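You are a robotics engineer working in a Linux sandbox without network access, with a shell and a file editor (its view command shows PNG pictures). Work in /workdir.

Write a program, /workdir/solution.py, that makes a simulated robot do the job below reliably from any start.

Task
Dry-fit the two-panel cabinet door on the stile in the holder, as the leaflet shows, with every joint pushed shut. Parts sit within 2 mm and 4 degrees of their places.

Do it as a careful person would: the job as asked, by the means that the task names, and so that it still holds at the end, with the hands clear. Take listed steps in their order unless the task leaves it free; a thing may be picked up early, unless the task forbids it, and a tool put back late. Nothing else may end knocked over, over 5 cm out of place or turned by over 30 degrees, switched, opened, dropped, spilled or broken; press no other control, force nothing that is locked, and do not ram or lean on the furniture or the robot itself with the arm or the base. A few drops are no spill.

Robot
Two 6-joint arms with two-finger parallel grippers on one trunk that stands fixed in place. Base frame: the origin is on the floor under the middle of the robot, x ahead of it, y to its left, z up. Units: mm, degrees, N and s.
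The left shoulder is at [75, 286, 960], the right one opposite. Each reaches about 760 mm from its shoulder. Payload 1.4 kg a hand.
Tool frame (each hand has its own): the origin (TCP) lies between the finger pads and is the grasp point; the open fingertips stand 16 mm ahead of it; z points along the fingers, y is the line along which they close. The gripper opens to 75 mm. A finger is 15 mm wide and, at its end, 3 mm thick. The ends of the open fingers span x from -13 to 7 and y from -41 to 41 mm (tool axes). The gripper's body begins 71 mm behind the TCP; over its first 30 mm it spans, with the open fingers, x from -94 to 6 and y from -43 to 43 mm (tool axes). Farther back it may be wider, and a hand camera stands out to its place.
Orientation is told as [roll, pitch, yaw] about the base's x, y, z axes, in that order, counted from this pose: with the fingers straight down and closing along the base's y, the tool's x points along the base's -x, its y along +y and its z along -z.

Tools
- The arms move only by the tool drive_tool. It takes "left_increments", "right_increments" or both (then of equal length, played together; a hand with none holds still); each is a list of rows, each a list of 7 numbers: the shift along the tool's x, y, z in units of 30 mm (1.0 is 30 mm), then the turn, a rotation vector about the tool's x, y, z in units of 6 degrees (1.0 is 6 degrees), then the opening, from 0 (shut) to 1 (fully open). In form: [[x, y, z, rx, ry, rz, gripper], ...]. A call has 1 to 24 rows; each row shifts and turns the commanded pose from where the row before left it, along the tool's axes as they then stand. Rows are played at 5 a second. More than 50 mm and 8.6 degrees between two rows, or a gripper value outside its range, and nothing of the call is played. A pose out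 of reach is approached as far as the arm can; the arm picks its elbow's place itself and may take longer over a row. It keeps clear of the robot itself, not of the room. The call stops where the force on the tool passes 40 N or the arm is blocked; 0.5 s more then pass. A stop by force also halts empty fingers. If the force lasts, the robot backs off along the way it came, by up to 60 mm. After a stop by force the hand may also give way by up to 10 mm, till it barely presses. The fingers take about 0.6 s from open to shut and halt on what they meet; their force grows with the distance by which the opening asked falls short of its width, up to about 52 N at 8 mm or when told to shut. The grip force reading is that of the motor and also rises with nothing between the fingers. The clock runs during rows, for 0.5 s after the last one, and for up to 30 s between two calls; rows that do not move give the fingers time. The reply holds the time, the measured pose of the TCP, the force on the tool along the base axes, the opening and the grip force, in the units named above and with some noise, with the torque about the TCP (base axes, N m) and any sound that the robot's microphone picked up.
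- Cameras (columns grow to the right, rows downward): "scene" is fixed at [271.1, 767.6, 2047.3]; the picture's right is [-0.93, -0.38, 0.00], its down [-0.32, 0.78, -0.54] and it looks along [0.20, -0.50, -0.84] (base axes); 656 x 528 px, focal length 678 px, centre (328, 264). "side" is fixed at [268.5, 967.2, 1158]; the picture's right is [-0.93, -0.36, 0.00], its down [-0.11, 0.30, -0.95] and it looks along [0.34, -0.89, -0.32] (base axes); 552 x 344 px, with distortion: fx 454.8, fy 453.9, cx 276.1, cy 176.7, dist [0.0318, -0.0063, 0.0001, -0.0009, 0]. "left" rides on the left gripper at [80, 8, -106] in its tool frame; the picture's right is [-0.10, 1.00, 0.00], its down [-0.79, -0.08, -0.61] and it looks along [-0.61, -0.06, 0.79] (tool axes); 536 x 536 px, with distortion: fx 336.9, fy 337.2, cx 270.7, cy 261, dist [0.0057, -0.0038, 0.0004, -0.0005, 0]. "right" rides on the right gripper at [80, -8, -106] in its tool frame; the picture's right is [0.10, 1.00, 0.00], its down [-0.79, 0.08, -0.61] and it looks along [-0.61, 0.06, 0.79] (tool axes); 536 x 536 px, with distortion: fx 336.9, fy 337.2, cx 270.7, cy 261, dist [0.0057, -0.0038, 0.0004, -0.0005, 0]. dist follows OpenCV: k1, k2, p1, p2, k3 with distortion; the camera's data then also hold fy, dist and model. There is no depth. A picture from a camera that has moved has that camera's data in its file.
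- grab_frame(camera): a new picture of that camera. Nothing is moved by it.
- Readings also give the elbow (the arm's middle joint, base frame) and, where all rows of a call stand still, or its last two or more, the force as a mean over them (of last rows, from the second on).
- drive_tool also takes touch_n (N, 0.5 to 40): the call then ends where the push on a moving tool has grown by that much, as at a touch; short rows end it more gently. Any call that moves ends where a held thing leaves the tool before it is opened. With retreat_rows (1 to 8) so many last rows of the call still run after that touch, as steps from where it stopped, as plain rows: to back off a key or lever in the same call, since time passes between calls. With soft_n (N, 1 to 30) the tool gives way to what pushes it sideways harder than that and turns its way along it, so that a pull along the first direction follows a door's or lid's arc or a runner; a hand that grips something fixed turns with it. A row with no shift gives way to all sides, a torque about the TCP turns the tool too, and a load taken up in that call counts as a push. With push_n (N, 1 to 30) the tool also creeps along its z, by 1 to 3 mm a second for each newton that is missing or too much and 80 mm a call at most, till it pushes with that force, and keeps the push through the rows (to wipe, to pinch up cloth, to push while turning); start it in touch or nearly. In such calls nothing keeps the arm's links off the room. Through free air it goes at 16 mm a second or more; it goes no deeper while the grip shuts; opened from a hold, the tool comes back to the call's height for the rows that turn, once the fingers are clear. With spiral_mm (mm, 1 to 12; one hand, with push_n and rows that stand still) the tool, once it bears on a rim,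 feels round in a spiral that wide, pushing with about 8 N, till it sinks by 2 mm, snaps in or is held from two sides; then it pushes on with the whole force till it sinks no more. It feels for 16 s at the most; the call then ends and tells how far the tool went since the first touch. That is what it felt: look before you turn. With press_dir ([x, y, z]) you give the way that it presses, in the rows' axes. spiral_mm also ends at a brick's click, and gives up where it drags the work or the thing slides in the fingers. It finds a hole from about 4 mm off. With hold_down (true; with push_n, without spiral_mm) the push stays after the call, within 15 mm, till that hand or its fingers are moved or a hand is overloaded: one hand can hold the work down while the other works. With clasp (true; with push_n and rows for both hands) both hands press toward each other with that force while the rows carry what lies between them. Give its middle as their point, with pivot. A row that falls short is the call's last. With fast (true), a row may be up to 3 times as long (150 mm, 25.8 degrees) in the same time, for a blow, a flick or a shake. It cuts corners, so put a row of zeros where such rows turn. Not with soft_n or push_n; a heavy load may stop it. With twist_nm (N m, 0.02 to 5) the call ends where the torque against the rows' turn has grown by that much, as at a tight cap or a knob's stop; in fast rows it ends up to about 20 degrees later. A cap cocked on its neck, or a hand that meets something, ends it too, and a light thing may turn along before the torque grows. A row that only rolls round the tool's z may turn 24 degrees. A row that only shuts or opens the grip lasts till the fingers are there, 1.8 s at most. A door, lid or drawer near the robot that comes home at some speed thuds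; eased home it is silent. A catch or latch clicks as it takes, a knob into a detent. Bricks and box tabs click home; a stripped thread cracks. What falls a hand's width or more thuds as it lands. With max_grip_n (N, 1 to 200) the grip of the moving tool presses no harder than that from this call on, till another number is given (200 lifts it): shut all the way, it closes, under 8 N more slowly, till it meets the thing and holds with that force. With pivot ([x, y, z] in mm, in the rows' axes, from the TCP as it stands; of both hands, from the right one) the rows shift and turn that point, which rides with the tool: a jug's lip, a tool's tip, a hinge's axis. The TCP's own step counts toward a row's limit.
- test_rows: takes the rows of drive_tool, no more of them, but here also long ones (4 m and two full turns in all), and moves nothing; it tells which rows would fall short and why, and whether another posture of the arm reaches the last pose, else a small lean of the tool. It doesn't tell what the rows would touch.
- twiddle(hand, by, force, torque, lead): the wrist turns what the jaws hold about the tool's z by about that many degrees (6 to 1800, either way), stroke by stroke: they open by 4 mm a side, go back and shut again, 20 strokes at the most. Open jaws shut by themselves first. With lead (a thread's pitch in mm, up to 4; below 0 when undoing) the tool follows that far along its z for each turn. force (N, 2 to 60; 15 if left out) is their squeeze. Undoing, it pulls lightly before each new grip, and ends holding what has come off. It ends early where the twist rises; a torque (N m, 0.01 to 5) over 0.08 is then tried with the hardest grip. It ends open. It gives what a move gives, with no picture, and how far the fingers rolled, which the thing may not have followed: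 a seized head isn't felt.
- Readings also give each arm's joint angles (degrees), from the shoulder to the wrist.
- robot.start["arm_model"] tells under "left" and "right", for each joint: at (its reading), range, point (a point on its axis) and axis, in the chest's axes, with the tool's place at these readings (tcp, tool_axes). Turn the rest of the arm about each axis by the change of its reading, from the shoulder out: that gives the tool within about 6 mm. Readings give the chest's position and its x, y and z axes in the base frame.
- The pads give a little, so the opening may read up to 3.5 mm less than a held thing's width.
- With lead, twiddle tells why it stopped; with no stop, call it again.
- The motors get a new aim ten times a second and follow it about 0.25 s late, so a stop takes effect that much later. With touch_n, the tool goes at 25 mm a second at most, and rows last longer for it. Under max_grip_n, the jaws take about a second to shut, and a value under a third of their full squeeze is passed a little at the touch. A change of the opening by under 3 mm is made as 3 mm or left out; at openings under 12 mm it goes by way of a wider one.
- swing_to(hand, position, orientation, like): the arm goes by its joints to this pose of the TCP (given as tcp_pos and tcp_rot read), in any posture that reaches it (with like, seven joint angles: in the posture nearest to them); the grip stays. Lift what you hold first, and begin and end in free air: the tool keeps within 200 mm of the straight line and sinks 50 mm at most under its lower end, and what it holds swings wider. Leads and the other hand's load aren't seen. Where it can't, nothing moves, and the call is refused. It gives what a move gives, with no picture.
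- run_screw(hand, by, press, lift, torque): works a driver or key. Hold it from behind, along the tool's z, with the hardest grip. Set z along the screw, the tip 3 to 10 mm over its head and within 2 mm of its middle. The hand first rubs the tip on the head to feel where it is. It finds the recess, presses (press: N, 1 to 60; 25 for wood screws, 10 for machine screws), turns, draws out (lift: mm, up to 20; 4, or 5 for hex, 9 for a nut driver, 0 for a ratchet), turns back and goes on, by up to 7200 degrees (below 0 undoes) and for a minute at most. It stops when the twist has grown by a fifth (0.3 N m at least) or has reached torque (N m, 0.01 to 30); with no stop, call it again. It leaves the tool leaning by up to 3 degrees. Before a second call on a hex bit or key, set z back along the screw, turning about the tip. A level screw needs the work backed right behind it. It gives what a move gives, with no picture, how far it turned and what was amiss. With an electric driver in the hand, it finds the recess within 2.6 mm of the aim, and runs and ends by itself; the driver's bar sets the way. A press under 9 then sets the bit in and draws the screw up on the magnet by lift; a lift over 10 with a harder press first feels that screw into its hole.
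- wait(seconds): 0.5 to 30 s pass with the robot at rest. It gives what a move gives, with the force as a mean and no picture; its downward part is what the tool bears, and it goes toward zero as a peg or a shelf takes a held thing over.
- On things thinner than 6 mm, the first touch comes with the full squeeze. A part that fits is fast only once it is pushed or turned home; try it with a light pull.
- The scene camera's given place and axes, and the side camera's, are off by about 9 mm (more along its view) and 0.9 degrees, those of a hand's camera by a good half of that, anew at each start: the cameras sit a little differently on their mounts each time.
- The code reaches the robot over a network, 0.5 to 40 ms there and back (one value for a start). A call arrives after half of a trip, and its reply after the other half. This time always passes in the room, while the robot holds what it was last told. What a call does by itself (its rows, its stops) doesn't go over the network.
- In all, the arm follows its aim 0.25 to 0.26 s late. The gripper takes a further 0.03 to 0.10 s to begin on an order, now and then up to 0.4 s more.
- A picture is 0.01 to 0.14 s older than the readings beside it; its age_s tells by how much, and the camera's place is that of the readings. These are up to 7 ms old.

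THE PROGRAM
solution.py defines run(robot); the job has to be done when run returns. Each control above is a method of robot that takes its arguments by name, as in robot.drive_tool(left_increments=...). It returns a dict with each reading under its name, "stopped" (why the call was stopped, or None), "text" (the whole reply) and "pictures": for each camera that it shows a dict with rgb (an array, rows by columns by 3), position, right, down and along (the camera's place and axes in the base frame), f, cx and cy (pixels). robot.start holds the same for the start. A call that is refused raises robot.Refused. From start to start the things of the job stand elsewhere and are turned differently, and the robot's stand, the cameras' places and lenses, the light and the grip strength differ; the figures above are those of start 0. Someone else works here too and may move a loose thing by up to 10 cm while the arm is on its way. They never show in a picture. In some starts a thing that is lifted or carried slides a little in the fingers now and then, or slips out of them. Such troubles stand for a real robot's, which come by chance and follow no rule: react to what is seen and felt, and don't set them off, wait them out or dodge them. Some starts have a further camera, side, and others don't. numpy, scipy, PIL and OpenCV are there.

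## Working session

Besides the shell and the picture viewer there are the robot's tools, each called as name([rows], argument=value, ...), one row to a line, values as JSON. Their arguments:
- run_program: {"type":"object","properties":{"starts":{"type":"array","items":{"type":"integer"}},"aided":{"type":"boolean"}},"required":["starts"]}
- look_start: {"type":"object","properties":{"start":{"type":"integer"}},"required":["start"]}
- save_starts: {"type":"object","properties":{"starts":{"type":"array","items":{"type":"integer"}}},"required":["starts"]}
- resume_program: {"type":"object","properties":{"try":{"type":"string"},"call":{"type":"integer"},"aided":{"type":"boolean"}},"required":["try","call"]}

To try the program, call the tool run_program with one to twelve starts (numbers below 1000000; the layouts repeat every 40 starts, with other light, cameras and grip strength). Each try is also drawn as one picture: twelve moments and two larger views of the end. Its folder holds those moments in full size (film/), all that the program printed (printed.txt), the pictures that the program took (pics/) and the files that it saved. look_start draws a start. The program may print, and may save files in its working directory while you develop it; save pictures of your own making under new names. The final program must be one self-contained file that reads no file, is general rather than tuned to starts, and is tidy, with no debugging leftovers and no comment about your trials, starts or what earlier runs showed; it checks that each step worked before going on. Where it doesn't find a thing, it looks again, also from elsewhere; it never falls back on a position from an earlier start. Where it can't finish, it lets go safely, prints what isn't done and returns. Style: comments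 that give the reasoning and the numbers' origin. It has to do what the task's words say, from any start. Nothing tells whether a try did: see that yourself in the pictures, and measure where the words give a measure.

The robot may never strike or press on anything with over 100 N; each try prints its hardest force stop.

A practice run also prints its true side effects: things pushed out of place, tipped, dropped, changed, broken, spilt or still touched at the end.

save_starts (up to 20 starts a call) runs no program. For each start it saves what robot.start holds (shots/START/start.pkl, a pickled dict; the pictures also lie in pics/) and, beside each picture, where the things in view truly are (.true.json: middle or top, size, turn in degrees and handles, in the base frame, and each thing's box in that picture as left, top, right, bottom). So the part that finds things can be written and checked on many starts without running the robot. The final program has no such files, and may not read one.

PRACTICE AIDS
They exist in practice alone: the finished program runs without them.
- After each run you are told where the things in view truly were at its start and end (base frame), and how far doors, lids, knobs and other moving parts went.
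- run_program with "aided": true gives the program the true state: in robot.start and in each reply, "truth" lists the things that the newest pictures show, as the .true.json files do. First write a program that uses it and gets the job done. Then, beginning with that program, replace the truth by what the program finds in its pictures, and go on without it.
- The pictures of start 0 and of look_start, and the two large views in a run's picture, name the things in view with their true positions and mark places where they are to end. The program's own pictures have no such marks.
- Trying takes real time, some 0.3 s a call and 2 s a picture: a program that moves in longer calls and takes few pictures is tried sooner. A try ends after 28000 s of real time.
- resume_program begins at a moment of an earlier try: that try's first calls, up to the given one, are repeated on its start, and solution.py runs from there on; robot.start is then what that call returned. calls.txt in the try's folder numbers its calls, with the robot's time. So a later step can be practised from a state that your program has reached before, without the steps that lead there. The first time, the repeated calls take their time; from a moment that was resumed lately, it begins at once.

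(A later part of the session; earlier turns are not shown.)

```bash
cd /workdir && cat src/j_fitting.py
```

```text
# ---------------------------------------------------------------------------
# Putting a part into its seat, and pushing it home
# ---------------------------------------------------------------------------

SHUT = 0.9                              # a joint with a smaller gap (mm) is taken as shut
NEARLY = 1.4                            # the last pushes on the upper stile shut such a gap below
FORCES = (18, 27, 35, 41)               # push fits take up to about 25 N; the robot stops at 40
FLANK = np.array([5.4, 0, 2])           # on the straight side of the shut fingers
# What the pictures cannot resolve is searched for, a little way along and across the door.
SEARCH = ((0, 0), (0, 0), (0, 1.5), (0, -1.5), (1.5, 0), (-1.5, 0))
FEELING = (0, 2.2, -2.2, 4.4, -4.4)     # a groove catches a panel's edge from 1.9 mm off
DAB = 7.5                               # how far a panel is set in: its bevel takes 4 mm


class NoGroove(Setback):
    """A panel's corner has not found its groove."""


def look_at_joint(cell, freedom, least=0.42):
    """Both hand cameras look, so that neither has to judge a distance along its line of sight."""
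    standing = cell.door and cell.door[0] not in freedom.members
    return cell.locate(cell.arms, [freedom] + (cell.rocking() if standing else []), 16, least)


def lower_edge(arm, way):
    """The two ends of the held part's lower edge, in the tool's frame."""
    half, up = way.seat.kind.shape.half, np.sign(way.seat.T[2, 2])
    return apply(inv(way.flip @ arm.grasp), [(s * half[0], 0, -half[2] * up) for s in (-1, 1)])


def line_up(cell, arm, way, offset):
    """Brings the part's lower edge to just above where it goes in."""
    seat = way.seat
    beyond = seat.kind.shape.half[1] * 0.65 if seat.wedge else 0
    for height in (7, 4, 4, 4, 4):
        views = look_at_joint(cell, cell.in_jaws(arm))
        if height == 7 and seat.kind.lopsided and groove_contrast(cell, views, arm.held) < -0.06:
            arm.grasp = TWIST @ arm.grasp
            arm.carry()
            raise Setback(f"the {arm.held.name} has its groove on the other side")
        goal = shift(*offset) @ way.tool(arm.grasp, seat.entry + height, way.tilt, beyond)
        ends = lower_edge(arm, way)
        off = apply(arm.tool(), ends) - apply(goal, ends)
        say('line', height, off.ravel())
        if height == 4 and norm(off[:, :2]).max() < 1.0 and np.abs(off[:, 2]).max() < 3:
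            return
        arm.settle(goal, 0.8, points=ends)


def entered(cell, arm, seat, depth, within=8):
    """Looks whether the held part is so deep in its seat at both ends; beside it, it is 13 mm off."""
    look_at_joint(cell, cell.in_jaws(arm))
    misses = seat.misses(arm.held.T)
    say('entered', misses.ravel(), arm.force, np.array([cell.lean(r) for r in seat.rails]))
    return misses[:, 2].max() < seat.entry - depth and np.abs(misses[:, :2]).max() < within


def swinging(heights, amplitude):
    """Steps down through the heights, to and fro along the door, and ends in the middle."""
    return shift(0, amplitude * (-1) ** np.arange(len(heights)) * (heights > heights[-1]), heights)


def plug_in(cell, arm, way, offset):
    """Lowers a part onto its tapered tenons; tells whether it went past their tips."""
    seat, part = way.seat, arm.held
    goal = shift(*offset) @ way.tool(arm.grasp, seat.entry - 3, 0)
    arm.move(goal, speed=3)
    say('down', seat.misses(part.T).ravel(), arm.force)
    if seat.misses(part.T)[:, 2].max() > seat.entry - 3.5:
        if len(seat.joints) > 1:        # pressed harder it would only tilt, so it is rubbed on
            path = shift(np.sin(2 * np.arange(9))) @ swinging(np.linspace(2, 0, 9), np.linspace(2, 5.5, 9))
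            arm.through(list(arm.solve(path @ goal)[0]), 4, force=-1.5 * Z)
            say('rubbed', seat.misses(part.T).ravel(), arm.force)
        else:
            arm.shove(4, 6, sway=sway(seat))
    return entered(cell, arm, seat, 2)


def feel_for_groove(arm, corner, dabs, free):
    """Dabs a corner of the held panel down at one place after the other, until it sinks in."""
    for above, below in dabs:
        arm.settle(above, 0.9, 3, [corner], free)
        say('above', (apply(arm.tool(), corner) - apply(above, corner)))
        for force in (0, 1.2):          # on its bevel it needs a little push
            arm.move(below, speed=3, force=-force * Z, point=corner)
            sunk = DAB + (apply(below, corner) - apply(arm.tool(), corner))[2]
            say('dab', force, (apply(arm.tool(), corner) - apply(below, corner)), arm.force)
            if not 1.2 < sunk < 4.5:
                break
        if sunk > 3:
            return below
        arm.move(above, speed=4)
    raise NoGroove


def corners_in(cell, arm, way, offset):
    """Sets a panel's corners into their grooves one after the other, as each rail sways by itself."""
    ends, level = lower_edge(arm, way), shift(*offset) @ way.tool(arm.grasp, way.seat.entry, way.lean)
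    choices = []
    for (first, second), cant in itertools.product((ends, ends[::-1]), (7, 4.5, 0)):
        low = apply(level, first)
        along = unit(apply(level, second) - low)
        canted = tipped(level, np.cross(along, Z), cant, low)
        cost = strain(arm, shift(z=[[4], [-DAB]]) @ canted, arm.width, cell.obstacles(arm.held))[0]
        choices.append((min(cost, 2) - cant / 7, first, second, low, along, canted))
    _, first, second, low, along, canted = min(choices, key=lambda choice: choice[0])
    say('cant', np.array([c[0] for c in choices]))
    # Each corner comes down a little inward, clear of the floor of its groove, and along the
    # panel's lean, so that its face clears the groove's near wall.
    slope = min(way.lean / 24, 0.9) * np.array([0.5, 1.5])
    sunk = feel_for_groove(arm, first, [shift(*1.8 * along) @ shift(across + slope, 0, [4, -DAB]) @ canted
                                        for across in FEELING], True)
    motion = shift(*-2.8 * along) @ sunk @ inv(canted)
    feel_for_groove(arm, second, [
        tipped(motion @ np.array([canted, level]), np.cross(along, X),
               (across + slope - slope[1])[:, None] / 121 / DEG, apply(motion, low))
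        for across in FEELING], False)


def sink_in(cell, arm, way):
    """Sets a panel deeper into its grooves' mouth, so that it cannot jump out when it is let go.

    It binds the sooner, the more it leans against the rails. So these are drawn along toward the
    robot, and it is righted as far as the arm reaches.
    """
    seat, drawn = way.seat, min(way.lean, 4.5)
    for lean in np.linspace(drawn, way.lean, 10):
        depth = min(4.5 + 0.9 / np.tan(max(lean - drawn, 1) * DEG), 14)     # bevel, and 0.9 mm of play
        goal = shift(-120 * drawn * DEG, 0, 14 - depth) @ way.tool(arm.grasp, seat.entry - 14, lean)
        if arm.solve(goal)[1] > 5:
            break
    arm.move(goal, speed=2, force=-0.7 * Z)
    for rail in seat.rails:
        cell.set_lean(rail, drawn)
    if inside := entered(cell, arm, seat, 4 - way.lean / 15, 7):
        way.hold = seat.misses(arm.held.T)[:, 2].max()
    say('sunk in', lean, depth, way.hold, log6(inv(goal) @ arm.tool()))
    return inside


def slide_in(cell, arm, way, offset):
    """Lowers a panel past its bevel into both grooves, and then on as far as the hand can go."""
    seat = way.seat
    try:
        corners_in(cell, arm, way, offset)
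    except (NoGroove, NoWay):
        return False
    if not entered(cell, arm, seat, 4 - way.lean / 15, 5):
        return False
    if way.hold > seat.entry - 14:
        return sink_in(cell, arm, way)
    for heights in np.split(np.linspace(seat.entry - 14, way.hold, 10), [2, 4]):
        arm.through([arm.solve(way.tool(arm.grasp, height, 0))[0] for height in heights], 8)
        say('slid', seat.misses(arm.held.T).ravel(), arm.force)
        height = seat.misses(arm.held.T)[:, 2].max()
        if height > heights[-1] + 8:    # the hand cants it; let go, it goes on by itself
            way.hold = min(height, seat.entry - 7.5)
            arm.move(way.tool(arm.grasp, way.hold, 0), speed=3)
            return entered(cell, arm, seat, 4, 5)
    return True


def stand_up(cell, arm, way):
    """Rights a part that leans in the mouth of its seat, so that it slides home.

    For that the jaws open to a loose fork: it need not be in line with the part, so it gets farther.
    """
    part, upright = arm.held, shift(z=way.hold) @ way.tool(arm.grasp, 0, -1)
    angles, near_tip = np.arange(0, 41, 5), apply(upright, 16 * Z) - X * arm.gripped / 2
    forks = 5 + arm.gripped * np.cos(angles * DEG) + (part.kind.way_out(arm.grasp) - 10) * np.sin(angles * DEG)
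    goals = (tipped(upright, unit(np.cross(upright[:3, 2], X)), angles[:, None], near_tip)
             @ shift(y=(forks - arm.gripped) / 2 * np.sign(upright[0, 1])))
    best = np.argmax(np.minimum(arm.solve(goals)[1], 10))
    arm.relax()
    arm.held, part.T = None, shift(z=way.hold) @ way.seat.upright @ way.flip
    arm.jaws(forks[best])
    arm.move(goals[best], speed=3)
    for rail in way.seat.rails:
        cell.set_lean(rail, 0)
    say('stood up', angles[best], forks[best], log6(inv(goals[best]) @ arm.tool()), arm.solve(goals[best])[1])


def release(cell, arm, way):
    """A panel drops out of the way by itself; from other parts the hand draws back.

    The arm first stops bearing the weight, or a finger under the part would lever it up again.
    """
    part = arm.held
    if part.shape is PANEL and way.hold > way.seat.entry - 20:
        stand_up(cell, arm, way)
    else:
        arm.held = None
        arm.relax()
    if part.shape is PANEL:
        arm.jaws(50)
    else:
        draw_back(arm, part)


def wedge_in(cell, arm, way, offset):
    """Sets the tilted stile's foot into the holder, draws it against the blocks and rights it.

    The arm is too soft to press by overshooting, so it is told the forces: down, and to the side.
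    """
    seat, ends = way.seat, lower_edge(arm, way)

    def go(stages, down, aside):
        path, _ = arm.solve(np.array([shift(*offset) @ way.tool(arm.grasp, seat.entry - depth, tilt, beyond)
                                      for depth, tilt, beyond in stages]))
        arm.through(list(path), 8, force=aside * way.toward - down * Z, point=ends.mean(0))
        say('wedge', np.array(stages[-1]), seat.misses(arm.held.T).ravel(), arm.force, arm.width)

    go([(2, way.tilt, 0.65 * seat.kind.shape.half[1])], 1, 0)
    go([(3, way.tilt, 0)], 2, 3)
    go([(4, tilt, 0) for tilt in np.linspace(way.tilt, way.lean, 4)], 1, 1.5)
    depth = min(seat.entry - way.hold, 10)
    go([(7, way.lean, 0), (depth, way.lean, 0)], *(1.5, 1) if way.lean else (0, 0))
    if not entered(cell, arm, seat, 3, 5):
        return False
    # The end blocks are lower than those at the sides, and leave a millimetre of play.
    offset = offset * Y
    arm.settle(shift(*offset) @ way.tool(arm.grasp, seat.entry - depth, way.lean), 0.7, points=ends,
               free=False)
    if way.lean:                        # let go with both lower edges in, it rights itself
        return True
    go([(15, 0, 0), (21, 0, 0)], 0, 0)
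    if not entered(cell, arm, seat, 16, 5):
        return False
    go([(seat.entry, 0, 0)], 0, 0)
    return True


def sway(seat):
    """How much a push may swing across the door: a fraction of a newton tips the rails."""
    return 0.25 if seat.rails else 1.0


def coaxing(seat, part):
    """The sideways force that frees a loose fit: toward its lower end, and against its tilt."""
    ends, up = seat.misses(part.T)[:, 2], part.T[:3, 2] * np.sign(part.T[2, 2])
    force = seat.T[:3, 0] * np.clip((ends[0] - ends[1]) / 2, -4, 4) - X * np.clip(40 * up[0], -3, 3)
    return 0 * Z if seat.joints or seat.rails else force


def push_home(cell, arm, way):
    """Pushes a gripped part down to where it is to be let go, unless it slides in the jaws."""
    seat, part, grasp = way.seat, arm.held, arm.grasp
    for count, force in enumerate(seat.pushes):
        gap = seat.misses(part.T)[:, 2].max() - way.hold
        if gap < SHUT + count / 2 or norm(log6(inv(grasp) @ arm.grasp)[:3]) > 3.5:
            break
        arm.shove(min(gap, 14), force, aside=coaxing(seat, part), sway=sway(seat))
        say('push', force, seat.misses(part.T).ravel(), arm.force, 'give %.1f' % arm.give(arm.q))
        look_at_joint(cell, cell.in_jaws(arm, 3))
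        say('   seen', seat.misses(part.T).ravel(), log6(inv(grasp) @ arm.grasp), np.array([cell.lean(r) for r in seat.rails]))
    # A rail can swivel on its tenon; it is left square, for the panels' sake. Others are left upright.
    if seat.rails and abs(cell.lean(seat.rails[0])) > 1.5:
        arm.move(seat.upright @ inv(seat.T) @ arm.tool(), speed=3)
    askew = log6(inv(seat.T @ way.flip) @ part.T)[5] * part.T[2, 2]
    if abs(askew) > 1.2 and part.name == "rail":
        arm.move(about(part.T[:3, 3], rz(-askew)) @ arm.tool(), speed=3)
        say('square', askew, log6(inv(seat.T @ way.flip) @ part.T))


def in_seat(seat, part, mm):
    """A part in its seat can slide up and down, rock a little, and has some play."""
    half = seat.kind.shape.half
    foot = part.T @ shift(z=(10 - half[2]) * np.sign(part.T[2, 2]))
    rock = min(1.5, mm / half[0] / DEG)
    return Freedom([part], foot, [0.5, 0.3, mm, 1.0, rock, min(1.0, 0.3 / half[0] / DEG)])


def viewpoints(cell, part):
    """Moves one hand's camera after the other, for as long as a part is not seen well enough."""
    yield
    for arm in cell.arms:
        with contextlib.suppress(Setback):
            cell.watch(arm, apply(part.T, part.shape.vertices) + 3 * Z, fresh=[arm.q])
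            yield


def follow_down(cell, way, part):
    """Finds a loose-fitting part that was let go: it may have slid home, part way, or not at all."""
    seat, perched = way.seat, part.T
    for _ in viewpoints(cell, part):
        part.T, results = seat.T @ way.flip, []         # there it would hide the most of the door
        views = [cell.view(arm) for arm in cell.arms]
        cell.look(cell.arms, cell.rocking() if cell.door else (), 24, views, widths=(1, 2, 4))
        for height in (None, *np.arange(0, seat.misses(perched)[:, 2].max() + 4, 8)):
            part.T = perched if height is None else seat.T @ shift(z=height) @ way.flip
            fit = Fit(views, [part], cell.bodies, [in_space(part, 3, 4) if height is None
                                                   else in_seat(seat, part, 3)], 12)
            results.append((fit.evidence([part]) * (0.9 if height is None else 1), part.T))
        evidence, part.T = max(results, key=lambda result: result[0])
        say('followed', np.array([e for e, _ in results]), seat.misses(part.T).ravel())
        if evidence > 0:
            return
        part.T = perched
    cell.lose(part)
    raise Setback(f"the {part.name} is gone from its seat")


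def give_up_on(cell, seat, part):
    """A part that sticks, or is perched on its seat, has to come out again."""
    cell.door[:] = [other for other in cell.door if other is not part]
    part.jammed = max(seat.entry + 12 - seat.misses(part.T)[:, 2].min(), 12)
    raise Setback(f"the {seat.name} has not gone into its seat")


def fit_part(cell, plan, part):
    arm, way, seat = plan.arm, plan.way, plan.way.seat
    half = seat.kind.shape.half
    mouth = seat.T[:3, 3] + Z * (seat.entry - half[2])
    cell.attend(arm, [way.tool(arm.grasp, seat.entry + 16, way.tilt), way.tool(arm.grasp, way.hold, way.lean)],
                mouth + corners((-half[0], 0, 3), (half[0], 0, 25)) @ cell.holder.T[:3, :3].T,
                part.shape is PANEL)
    insert = plug_in if seat.joints else wedge_in if seat.wedge else slide_in
    for along, across in SEARCH:
        offset = cell.holder.T[:3, :3] @ (along, across, 0)
        line_up(cell, arm, way, offset)
        above = arm.tool()
        if insert(cell, arm, way, offset):
            break
        arm.move(shift(z=above[2, 3] - arm.tool()[2, 3] + 3) @ arm.tool())
    else:
        raise Setback(f"the {part.name} does not go in")
    if not way.lean:
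        with contextlib.suppress(Setback):
            push_home(cell, arm, way)
    release(cell, arm, way)
    part.examined = True
    if not seat.joints:
        follow_down(cell, way, part)
        if seat.flip(part) is None:
            give_up_on(cell, seat, part)
    cell.seat(seat, part, way.flip)


def lowest_tip(R):
    """The point of the shut fingertips that bears when the hand is so turned.

    It is set a little short, as the tips' end holds better on a narrow top than their flank.
    """
    tip = corners((-4.5, -2.5, 16), (3.5, 2.5, 16))
    low = np.exp(-(R @ tip.T)[..., 2, :] / 0.5)
    return (low / low.sum(-1, keepdims=True)) @ tip


def press_pose(cell, arm, seat, point, force):
    """The cheapest way to set the shut fingers on a point, and the tool's point that bears."""
    part = seat.part
    heading, pitch, roll = grid(range(-90, 91, 15), [*range(0, 76, 6), 90], range(-90, 91, 30))
    level = pitch == 90
    R = rz(heading) @ ry(-pitch) @ DOWN @ rz((roll - heading) * ~level)
    bearing = np.where(level[:, None], FLANK, lowest_tip(R))
    T = pose(R, point - (R @ bearing[..., None])[..., 0])
    q, leeway = arm.solve(np.array([shift(z=14) @ T, shift(z=-8) @ T]))
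    # Closing across the door, the tips would be narrow enough to sink into a mortise.
    i = np.flatnonzero((leeway.min(0) > 8) & (np.abs(R[:, 0, 1]) < 0.75))
    gap = body_gap(arm.balls(q[1, i], 0), ARM_RADII, cell.obstacles(*cell.door))
    door = body_gap(arm.balls(q[0, i], 0), ARM_RADII, cell.door) - 10
    give = arm.give(q[1, i])
    # On a swaying, narrow edge only the level flank stays put, but it makes the arm very soft.
    skids = bool(seat.rails) * (part.shape.half[1] < 6 or force < 5) * 3 * np.abs(R[i, 0, 2])
    cost = np.full(len(T), np.inf)
    cost[i] = (np.where(level[i], 1.2, pitch[i] / 40 + skids) + np.abs(roll[i]) / 300 + give / 10
               + np.maximum(force - LONGEST_LEAD / give, 0) / 8
               + cramp(np.minimum(gap, 2 * door), leeway.min(0)[i]))
    best = cost.argmin()
    return cost[best], T[best], bearing[best]


def lowered(seat, part, x, by):
    """Where the part is if it has gone down at x; a long one then turns about its other end."""
    if len(seat.joints) < 2 or not x:
        return shift(z=-by) @ part.T
    return part.T @ about(-x * X, ry(by / (2 * x) / DEG * np.sign(part.T[2, 2])))


def press(cell, seat, x, forces):
    """Presses on a part's top at x along it, harder and harder, until that joint has gone down.

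    A door that leans is first drawn upright, by the friction of a light touch.
    """
    part = seat.part

    def spot(T=None):
        return apply(upward(part.T if T is None else T), (x, 0, part.shape.half[2]))

    def gap():
        return np.interp(x, part.shape.half[0] * np.array([-1, 1]), seat.misses(part.T)[:, 2])

    def look(mm):
        look_at_joint(cell, in_seat(seat, part, mm))
        part.T = seat.snap(part.T)

    def right_door():
        astray = (spot() - spot(seat.upright))[0]
        if seat.rails and abs(astray) > (4 if max(forces) > 1 else 1.5):
            arm.move(shift(-astray) @ arm.tool(), speed=3, force=-2 * Z, point=bearing)
            say('righted', astray)

    options = [(*press_pose(cell, arm, seat, spot(), np.median(forces)), arm) for arm in cell.arms]
    cost, T, bearing, arm = min(options, key=lambda option: option[0])
    if np.isinf(cost):
        raise NoWay("no hand reaches where the part has to be pressed")
    start, stroke = gap(), 7 if seat.joints else 30
    cell.shut(arm)
    cell.attend(arm, [shift(z=14) @ T, T], spot() + corners((0, -25, 2), (0, 25, 20)))
    for height in (6, 3):
        look(1.5)
        T[:3, 3] = spot() - T[:3, :3] @ bearing
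        arm.settle(shift(z=height) @ T, points=[bearing])
    arm.move(shift(z=-2) @ T, speed=3)
    for force in forces:
        right_door()
        before = apply(arm.tool(), bearing)[2]
        arm.shove(np.clip(gap(), 0, stroke), force, bearing, coaxing(seat, part), sway(seat))
        sunk = max(before - apply(arm.tool(), bearing)[2], 0)
        part.T = lowered(seat, part, x, np.clip(gap(), 0, sunk))
        look(1.5 + sunk / 2)
        astray = apply(arm.tool(), bearing) - spot()
        say('press', arm.name, x, force, 'give %.1f pitch %.0f sunk %.1f' % (arm.give(arm.q), angle_between(T[:3, 2], -Z), sunk), seat.misses(part.T).ravel(), astray, np.array([cell.lean(r) for r in seat.rails]))
        if gap() < max(SHUT, start - 7 if len(seat.joints) > 1 else 0) or norm(astray[:2]) > 7:
            break
    right_door()
    arm.retreat(shift(z=20) @ arm.tool())


def joggle(cell, seat):
    """Frees a panel, or the stile over it, that has caught on a groove's end or a tenon's tip.

    Pressing would only wedge it. It is pinched lightly, lifted, and let down swinging along the door.
    """
    part = seat.part
    options = [(*pick_options(cell, arm, part, 8), arm) for arm in cell.arms]
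    costs, approaches, arm = min(options, key=lambda option: option[0].min())
    if np.isinf(costs.min()):
        raise NoWay(f"no hand can pinch the {seat.name}")
    grasp, approach = part.kind.grasps[costs.argmin()], approaches[costs.argmin()]
    say('joggle', arm.name, '%.1f' % costs.min(), log6(grasp.T), vars(approach))

    def goal():
        return approach.pose(arm, part.T, grasp)

    arm.jaws(approach.opening(grasp.width))
    cell.attend(arm, [goal() @ shift(z=-grasp.approach), goal()],
                apply(upward(part.T), corners((-50, -20, 2), (50, 20, 20)) + part.shape.half * Z), True)
    close_in(cell, arm, goal, grasp.approach, lambda mm: [in_seat(seat, part, 2), *cell.rocking()])
    path = swinging(np.linspace(14, 0, 14), 3) @ seat.T @ inv(part.T) @ arm.tool()
    arm.jaws(0, PINCHING)
    say('pinched', arm.width)
    arm.move(path[0], speed=3, force=part.kind.weight * Z)
    say('raised', log6(inv(path[0]) @ arm.tool()), true(cell, part.name))
    arm.through(list(arm.solve(path[1:])[0]), 3, force=part.kind.weight * Z / 2)
    say('let down', log6(inv(path[-1]) @ arm.tool()), true(cell, part.name))
    part.T = seat.T @ shift(z=3 * seat.T[2, 2])
    arm.relax()
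    arm.jaws(approach.opening(grasp.width))
    arm.retreat(goal() @ shift(z=-grasp.approach))


def inspect(cell, seat):
    """Measures how far a part stands proud of its seat."""
    part, seen = seat.part, False
    for _ in viewpoints(cell, part):
        with contextlib.suppress(Setback):
            look_at_joint(cell, in_seat(seat, part, 2.5), 0.65 if part.shape is STILE else 0.5)
            say('seated', seat.name, seat.misses(part.T).ravel(), np.array([cell.lean(r) for r in seat.rails]))
            if seat.flip(part) is not None:
                gaps, part.T = seat.gaps(part.T), seat.snap(part.T)
                return gaps
            seen = True
    if seen:
        give_up_on(cell, seat, part)
    cell.lose(part)
    raise Setback(f"the {part.name} is not in its seat")


def drive_home(cell, seat):
    """Presses on a part until all its joints are shut, and leaves the door upright.

    Tells the widest gap that is left. A panel has 3 mm of room under the upper stile. That stile
    stands 150 mm above where the door leans from, so it may lean by about a degree only.
    """
    last = seat is cell.seats[-1]
    allowed = 2.5 if seat.kind is PANEL_KIND else SHUT if last else NEARLY
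    for count in range(12 if last else 3 if seat.wedge else 6):
        gaps = inspect(cell, seat)
        # A groove's end is a ledge 8.6 mm high, a tenon stands 19.5; all other joints here are loose.
        if len(seat.rails) > 1 and 4 < gaps.max() < (24 if last else 15) and count % 4 < 3:
            joggle(cell, seat)
        elif gaps.max() > allowed and not seat.joints:
            press(cell, seat, 0, (3, 5, 8))
        elif gaps.max() > allowed:
            # Pressed at an end, a stile may just see-saw about a tight joint in its middle.
            joint = 1 if last and count % 2 == 0 and gaps[1] > 2 else gaps.argmax()
            press(cell, seat, seat.joints[joint], FORCES)
        elif seat.rails and abs(np.mean([*map(cell.lean, seat.rails)])) > (1.0 if last else ASKEW):
            press(cell, seat, 0, [1])
        else:
            return gaps.max()
    return inspect(cell, seat).max()
```

```bash
cd /workdir && ./trc 177 | awk -F'[][]' '$2>=407 && $2<=640' | grep -v "still\|] above" | cut -c1-200 | head -150
```

```text
[407] look L106 ['left', 'right'] True sup 0.83/898 | rail 0.85/307 [-0.3 0. -1.1 -0.1 -0.1 -0.] | stile 0.83/749 [-0.2 -0. 0.3 -0.1 -0. -0.] | rail 0.00/0 [0. 0. 0. 0. 0. 0.] | rail 0.76/215 [-1. -0.
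[407] seated right rail [-0.6 0.2 0.1 -0.6 -0. -0.1] []
[407] true -0.011602145711222533 [([647.0, -68.0, 862.0], 89.0, 180)]
[407] ===== left panel
[413] show L107
[413] drag 0.95 right 0 [54.9 0. 31.4 133.8 0. -120.4] -45.0 [-28.2 -6.5 0. 0. 0. -42.]
[417] look L108 ['right'] True sup 0.80/325 | stand 0.92/168 [-1.5 -0.8 0.1 -0. 0.1 -0.6] | panel 0.93/99 [0.1 -0.1 0.1 0.9 0. 0.] | panel 0.95/53 [-0.2 0. -0. 0.6 -0.1 0.] cam 0.7/0.5 1.1s
[421] look L109 ['right'] True sup 0.91/250 | stand 0.94/168 [0.3 -0.1 -0.1 -0. -0.1 -0.] | panel 0.93/98 [-0.1 -0.1 0. 0. -0. 0.] | panel 0.96/48 [-0.1 -0. 0. 0.1 0. 0.] cam 0.1/0.1 0.6s
[424] pinch 30.4 [-2.7 1. 0.6]
[425] pinch 22.8 [-1.7 0. 0.6]
[426] MOVED panel stand [7. 1. 0. -12.]
[426] pinch 13.8 [0. 0. 0.5]
[427] MOVED panel stand [26. -25. 0. -36.]
[427] pinch 5.1 [-1.2 1.1 1.]
[428] MOVED panel stand [-36. 59. 0. 6.]
[429] dragged [-1.2 0.9 -0. -0.1 -0.1 0.1] [0.6 0.2 0.4]
[437] look L110 ['right'] True sup 0.75/137 cam 0.4/0.1 0.2s
[437] examine stand right share 0.82/375 like 0.93 [731.7 -222.5 753.3 -0.1 -0. -126.2]
[437] show L111
[437] show L112
[437] plan 4.3 right [61.5 0. 58. 127.3 0. -127.3] {'lean': 0, 'slant': 0, 'spare': 20, 'cost': 0.0} (np.float64(18.0), 133)
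[440] look L113 ['right'] True sup 0.84/436 | stand 0.88/109 [-0.2 -0.8 0.1 -0.1 -0. -0.2] | panel 0.78/54 [-0.2 0.1 -0. 0. -0. 0.1] | panel 0.97/55 [0.3 -0.1 0.1 0.3 -0. -0.1] cam 1.8/0.4 0.8s
[442] look L114 ['right'] True sup 0.89/417 | stand 0.90/130 [-0.3 -0.4 0.1 -0. -0. 0.1] | panel 0.78/53 [-0.2 0.2 -0. 0.1 -0. 0.1] | panel 0.98/77 [0.4 -0.2 0.1 -0.1 0. -0.1] cam 0.3/0.1 0.7s
[445] clamped 5.1 [1.9 0. -0. 0. 0.1 -0.]
[447] look L115 ['right'] True sup 0.83/177 | panel 0.88/43 [0.4 -0.1 0.5 0. 0.8 -0.1] cam 0.7/0.3 0.8s
[447] lifted True [706.1 -205.7 855.1] [-0.6 -0.8 0.] [-0. 0.1 1.] [([718.0, -186.0, 856.0], -125.0, 3)]
[447] plan 4.8 right [62. -0.1 56.4 126.4 -0.1 -128.] None (np.float64(23.0), 133)
[453] look L116 ['left', 'right'] True sup 0.81/703 | panel 0.76/180 [-1.4 -0.1 1.7 -0.2 -0.6 0.1] | stile 0.84/451 [-0. 0.1 -0.1 -0.3 -0. -0.] | rail 0.91/98 [-0.1 -0. 0. -0. 0. 0.3] | rail 0.88/191 
[453] line 7 [-4.6 3. 12.2 -3.3 3. 11.2]
[457] look L117 ['left', 'right'] True sup 0.81/686 | panel 0.77/168 [-0.9 -0. 1. -0.3 0.3 0.] | stile 0.84/445 [0. 0.1 -0. -0.3 -0. -0.] | rail 0.91/98 [-0.1 0. 0. 0.1 0. 0.3] | rail 0.87/186 [0.1 -0
[457] line 4 [-0.8 0.5 3.2 -0.6 0.5 4.]
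[462] look L118 ['left', 'right'] True sup 0.82/685 | panel 0.79/171 [-0.2 -0. 0.3 -0.1 -0. -0.] | stile 0.84/442 [0.1 0.1 0. -0.2 0. -0.] | rail 0.91/98 [-0.1 0. 0. 0.1 0. 0.3] | rail 0.87/184 [0.1 -
[462] line 4 [-0. 0.6 0.8 -0.3 0.6 0.9]
[462] cant [1. -0.2 0.1 -1. -0.6 0.1]
[465] dab 0 [-0.1 0.2 2.2] [-3.8 -1.5 0.3]
[470] dab 0 [1.4 1.2 7.2] [0.5 0. -0.7]
[476] dab 0 [1. 1. 7.2] [0. -0.2 -0.4]
[482] dab 0 [1.7 0.5 7.3] [-1.8 -0.9 -0.5]
[488] dab 0 [1.9 -0.1 6.8] [-2.5 -1.8 -0.8]
[494] dab 0 [0.4 1. 7.3] [-0.3 -0.8 -0.1]
[498] look L119 ['left', 'right'] True sup 0.83/695 | panel 0.80/176 [-0.3 0.1 0.5 -0.2 -0.6 0.] | stile 0.85/446 [-0. 0.1 0. -0.3 0. -0.] | rail 0.91/97 [-0.1 0. 0. 0.2 0. 0.3] | rail 0.88/189 [0.1 -
[498] line 7 [-8.1 -0.2 14.7 -1.1 0.8 -0.9]
[505] look L120 ['left', 'right'] True sup 0.83/683 | panel 0.79/166 [0.2 -0. -1. -0. 0.3 -0.] | stile 0.85/444 [0. 0.1 0. -0.3 0. -0.] | rail 0.91/97 [-0.1 0. 0. 0.1 0. 0.2] | rail 0.87/188 [0.1 -0.3
[505] line 4 [2. -1.7 3. 1.2 -1.7 3.7]
[512] look L121 ['left', 'right'] True sup 0.83/691 | panel 0.81/177 [0.6 -0. -0.2 -0.2 -0.1 -0.1] | stile 0.85/442 [0. 0.1 0. -0.3 0. -0.] | rail 0.90/97 [-0.1 0. 0. 0.1 0. 0.2] | rail 0.87/186 [0.1 
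[512] line 4 [-0.3 0.3 2.4 0.4 0.3 2.1]
[512] cant [1. -0.2 0.1 -1. -0.6 0.1]
[516] dab 0 [-1.3 0.1 2.] [-1.1 -0.7 0.2]
[521] dab 0 [0. 0.2 7.8] [-2.3 -1.5 -0.5]
[527] dab 0 [0.6 0.7 8.2] [5.9 2.5 0.9]
[533] dab 0 [-0.2 0.5 8.7] [-1.1 -0.2 -0.1]
[539] dab 0 [1.2 0.6 7.6] [-1.2 -1.9 -1.9]
[545] dab 0 [0.6 -0.1 7.8] [0.3 -0.1 -0.1]
[549] look L122 ['left', 'right'] True sup 0.83/698 | panel 0.81/177 [-0. -0. 0.4 -0.3 -0.3 0.] | stile 0.85/449 [0. 0.1 0.1 -0.3 0. -0.] | rail 0.91/97 [-0.1 -0. 0. 0.1 0. 0.3] | rail 0.90/191 [0.1 -
[549] line 7 [-9.1 -0.8 15.4 -3.9 0.2 -0.2]
[556] look L123 ['left', 'right'] True sup 0.83/664 | panel 0.78/154 [-0.3 -0. 0. -0.1 0.4 -0.] | stile 0.86/439 [-0. 0.1 0. -0.2 0. -0.] | rail 0.90/97 [-0.1 -0. 0. 0.1 0. 0.3] | rail 0.89/181 [0.1 -
[556] line 4 [0.1 -1.5 -3.6 -0.6 -1.5 -2.2]
[563] look L124 ['left', 'right'] True sup 0.83/695 | panel 0.80/180 [0.1 -0. -0.3 -0.1 -0. -0.] | stile 0.85/442 [-0. 0.1 0. -0.2 0. -0.] | rail 0.91/97 [-0.1 -0. 0. 0.1 0. 0.3] | rail 0.88/186 [0.1 
[563] line 4 [-1. 0.4 1.7 -0.9 0.4 1.8]
[570] look L125 ['left', 'right'] True sup 0.83/695 | panel 0.81/181 [0.2 -0. -0.1 -0. -0.1 -0.] | stile 0.85/442 [0. 0.1 0. -0.2 0. -0.] | rail 0.91/97 [-0.1 -0. 0. 0.1 0. 0.3] | rail 0.88/186 [0.1 -
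[570] line 4 [-0.2 -0.3 0.8 -0.1 -0.3 0.9]
[570] cant [1. -0.2 0.1 -1. -0.6 0.1]
[575] dab 0 [-0.8 0.2 2.4] [0.3 0.4 0.7]
[580] dab 0 [0.7 0.7 8.] [2.5 0.8 -0.1]
[586] dab 0 [-0.2 0.2 7.5] [-2.1 -1.3 -0.1]
[592] dab 0 [0.2 0.6 7.8] [1.6 -0.3 0.1]
[598] dab 0 [-0.1 0.4 7.3] [-1.4 -0.9 -0.1]
[604] dab 0 [-0.8 0.7 7.2] [-9.7 -4.6 -0.3]
[608] look L126 ['left', 'right'] True sup 0.83/691 | panel 0.78/176 [-0.4 0. 0.7 -0.3 -0.2 -0.] | stile 0.86/443 [-0. 0.1 -0. -0.3 -0. -0.] | rail 0.91/97 [-0.1 -0. 0. 0.1 0. 0.4] | rail 0.90/189 [0.
[608] line 7 [-7.4 -2.3 12.5 -1.6 -1.5 -1.6]
[614] look L127 ['left', 'right'] True sup 0.82/681 | panel 0.78/167 [0.2 -0. -0.5 0. 0.4 -0.1] | stile 0.85/443 [-0. 0.1 -0. -0.2 -0. -0.] | rail 0.92/97 [-0.1 -0. 0. 0.1 0. 0.4] | rail 0.89/187 [0.1
[614] line 4 [1.8 -1.9 3.4 0.8 -1.9 4.]
[621] look L128 ['left', 'right'] True sup 0.83/692 | panel 0.80/180 [0.5 -0.1 -0.6 -0. -0.3 -0.1] | stile 0.85/440 [0. 0.1 0. -0.2 -0. -0.] | rail 0.91/97 [-0.1 -0. 0. 0.1 0. 0.3] | rail 0.89/185 [0.
[621] line 4 [2.6 0. 0.3 2.4 0. -0.5]
[627] look L129 ['left', 'right'] True sup 0.82/683 | panel 0.80/171 [0.3 -0.1 -0.3 -0.1 -0.2 -0.1] | stile 0.85/440 [0. 0.1 0. -0.2 -0. -0.] | rail 0.91/97 [-0.1 -0. 0. 0.1 0. 0.4] | rail 0.89/184 [0
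[627] line 4 [-0. 0.2 1.2 0.5 0.2 0.7]
[627] cant [1. -0.2 0.1 -1. -0.6 0.1]
[631] dab 0 [-0.6 0.5 7.6] [-2.6 -0.3 -0.4]
[637] dab 0 [-2.2 -0.3 2.1] [0.9 0.9 0.1]
```

```bash
cd /workdir && ./trc 177 | grep "] true\|=====" | cut -c1-260 | head -30; ./trc 177 | awk -F'[][]' '$2>=236 && $2<=345' | grep -v "still\|] above\|] look" | cut -c1-200; ./mo 177 118 121 -s 1
```

```text
[59] ===== lower stile
[67] true 0.19603419500476704 [([647.0, 90.0, 774.0], -90.0, 0)]
[67] ===== lower left tenon
[79] ===== lower left tenon
[129] true 0.7721980416887106 [([647.0, 248.0, 798.0], -90.0, 2)]
[129] ===== lower middle tenon
[187] true -0.4662862900088882 [([647.0, 91.0, 797.0], 90.0, 179)]
[187] ===== lower right tenon
[236] true 0.9478122057698677 [([647.0, -67.0, 798.0], -90.0, 1)]
[236] ===== left rail
[305] true 0.5784970235752667 [([646.0, 249.0, 862.0], 90.0, 0)]
[305] ===== middle rail
[344] true 0.6142677728668033 [([646.0, 92.0, 862.0], -90.0, 180)]
[344] ===== right rail
[407] true -0.011602145711222533 [([647.0, -68.0, 862.0], 89.0, 180)]
[407] ===== left panel
[792] ===== left panel
[1114] ===== left panel
[1492] ===== left panel
[1854] ===== left panel
[1872] ===== left panel
[2261] ===== left panel
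[2579] ===== left panel
[236] seated lower right tenon [0.1 -0.2 0.8 0.1 -0.1 1.1] []
[236] true 0.9478122057698677 [([647.0, -67.0, 798.0], -90.0, 1)]
[236] ===== left rail
[242] show L069
[242] plan 2.5 left [0. 9.5 -49.5 46.7 46.7 -80.9] {'lean': 0, 'slant': 0, 'spare': 20, 'cost': 0.0} None
[253] clamped 44.4 [-0.5 0. 0.3 0. -0.2 0.]
[255] lifted True [510.8 331.5 784.] [0. 1. 0.] [1. -0. -0.] [([513.0, 341.0, 781.0], -89.0, 90)]
[255] plan 2.5 left [-0.2 9. -48.8 46.3 46.8 -81.4] None None
[270] plan 1.3 right [-0.2 7.2 51. 100.7 -101. 41.9] None None
[283] plan 0.3 left [0.1 8.2 -7.9 34.2 -34.9 85.1] None (np.float64(-0.0), 0)
[287] groove rail 1 17 [141.1 133.5 126.3 137.1 135.2] 0.92
[287] line 7 [-2.9 -2.5 8.8 -2.5 -2.5 8.5]
[291] line 4 [-0.2 -0.5 2.4 -0.4 -0.5 2.5]
[292] down [2. 0.1 18.2 2. -0.1 18.3] [0.2 -0.9 0.3]
[296] entered [-0.6 -1.1 4.4 -0.6 -0.8 4.2] [-2.5 -0.6 0.4] []
[298] push 16 [-1.1 -1. 0.4 -1.1 -0.7 0.4] [0.5 0. 0.3] give 7.2
[300] seen [-0.8 -0.9 1. -0.8 -0.6 1.] [0.3 0. 0.5 0. 0. -0.1] []
[305] seated left rail [-0.6 -0.1 0.6 -0.6 -0.5 0.5] []
[305] true 0.5784970235752667 [([646.0, 249.0, 862.0], 90.0, 0)]
[305] ===== middle rail
[311] show L084
[311] plan 0.9 left [0. 11. -22. 69.3 -69.3 69.3] {'lean': 0, 'slant': 0, 'spare': 20, 'cost': 0.0} (np.float64(-0.0), 0)
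[319] clamped 55.5 [0.4 0. 0.6 -0. 0. -0.]
[321] lifted True [510.9 404.8 788.] [-0.1 -1. -0.] [-1. 0.1 0.] [([511.0, 414.0, 783.0], -93.0, 90)]
[321] plan 0.5 left [0.1 10.4 -21.1 69.5 -69.2 69.3] None (np.float64(-0.0), 0)
[327] line 7 [-1.9 1.4 8.6 -2.1 1.4 8.5]
[330] line 4 [0. -0.1 2.2 -0.2 -0.1 1.8]
[331] down [-0.6 0.4 17.7 -0.6 0.7 17.8] [0.1 -0.9 2.3]
[335] entered [-0.8 -1.1 6.8 -0.8 -1.1 6.9] [-5.7 3. 2.4] []
[337] push 16 [-0.7 -3. 0.6 -0.7 -2.9 0.8] [-1.8 0.1 1.5] give 10.8
[339] seen [-0.5 -0.8 0.4 -0.5 -0.8 0.7] [-0. 0. -0.1 -0. 1.3 0.] []
[344] seated middle rail [-0.1 -0.7 0.5 -0.1 -0.8 0.7] []
[344] true 0.6142677728668033 [([646.0, 92.0, 862.0], -90.0, 180)]
[344] ===== right rail
```

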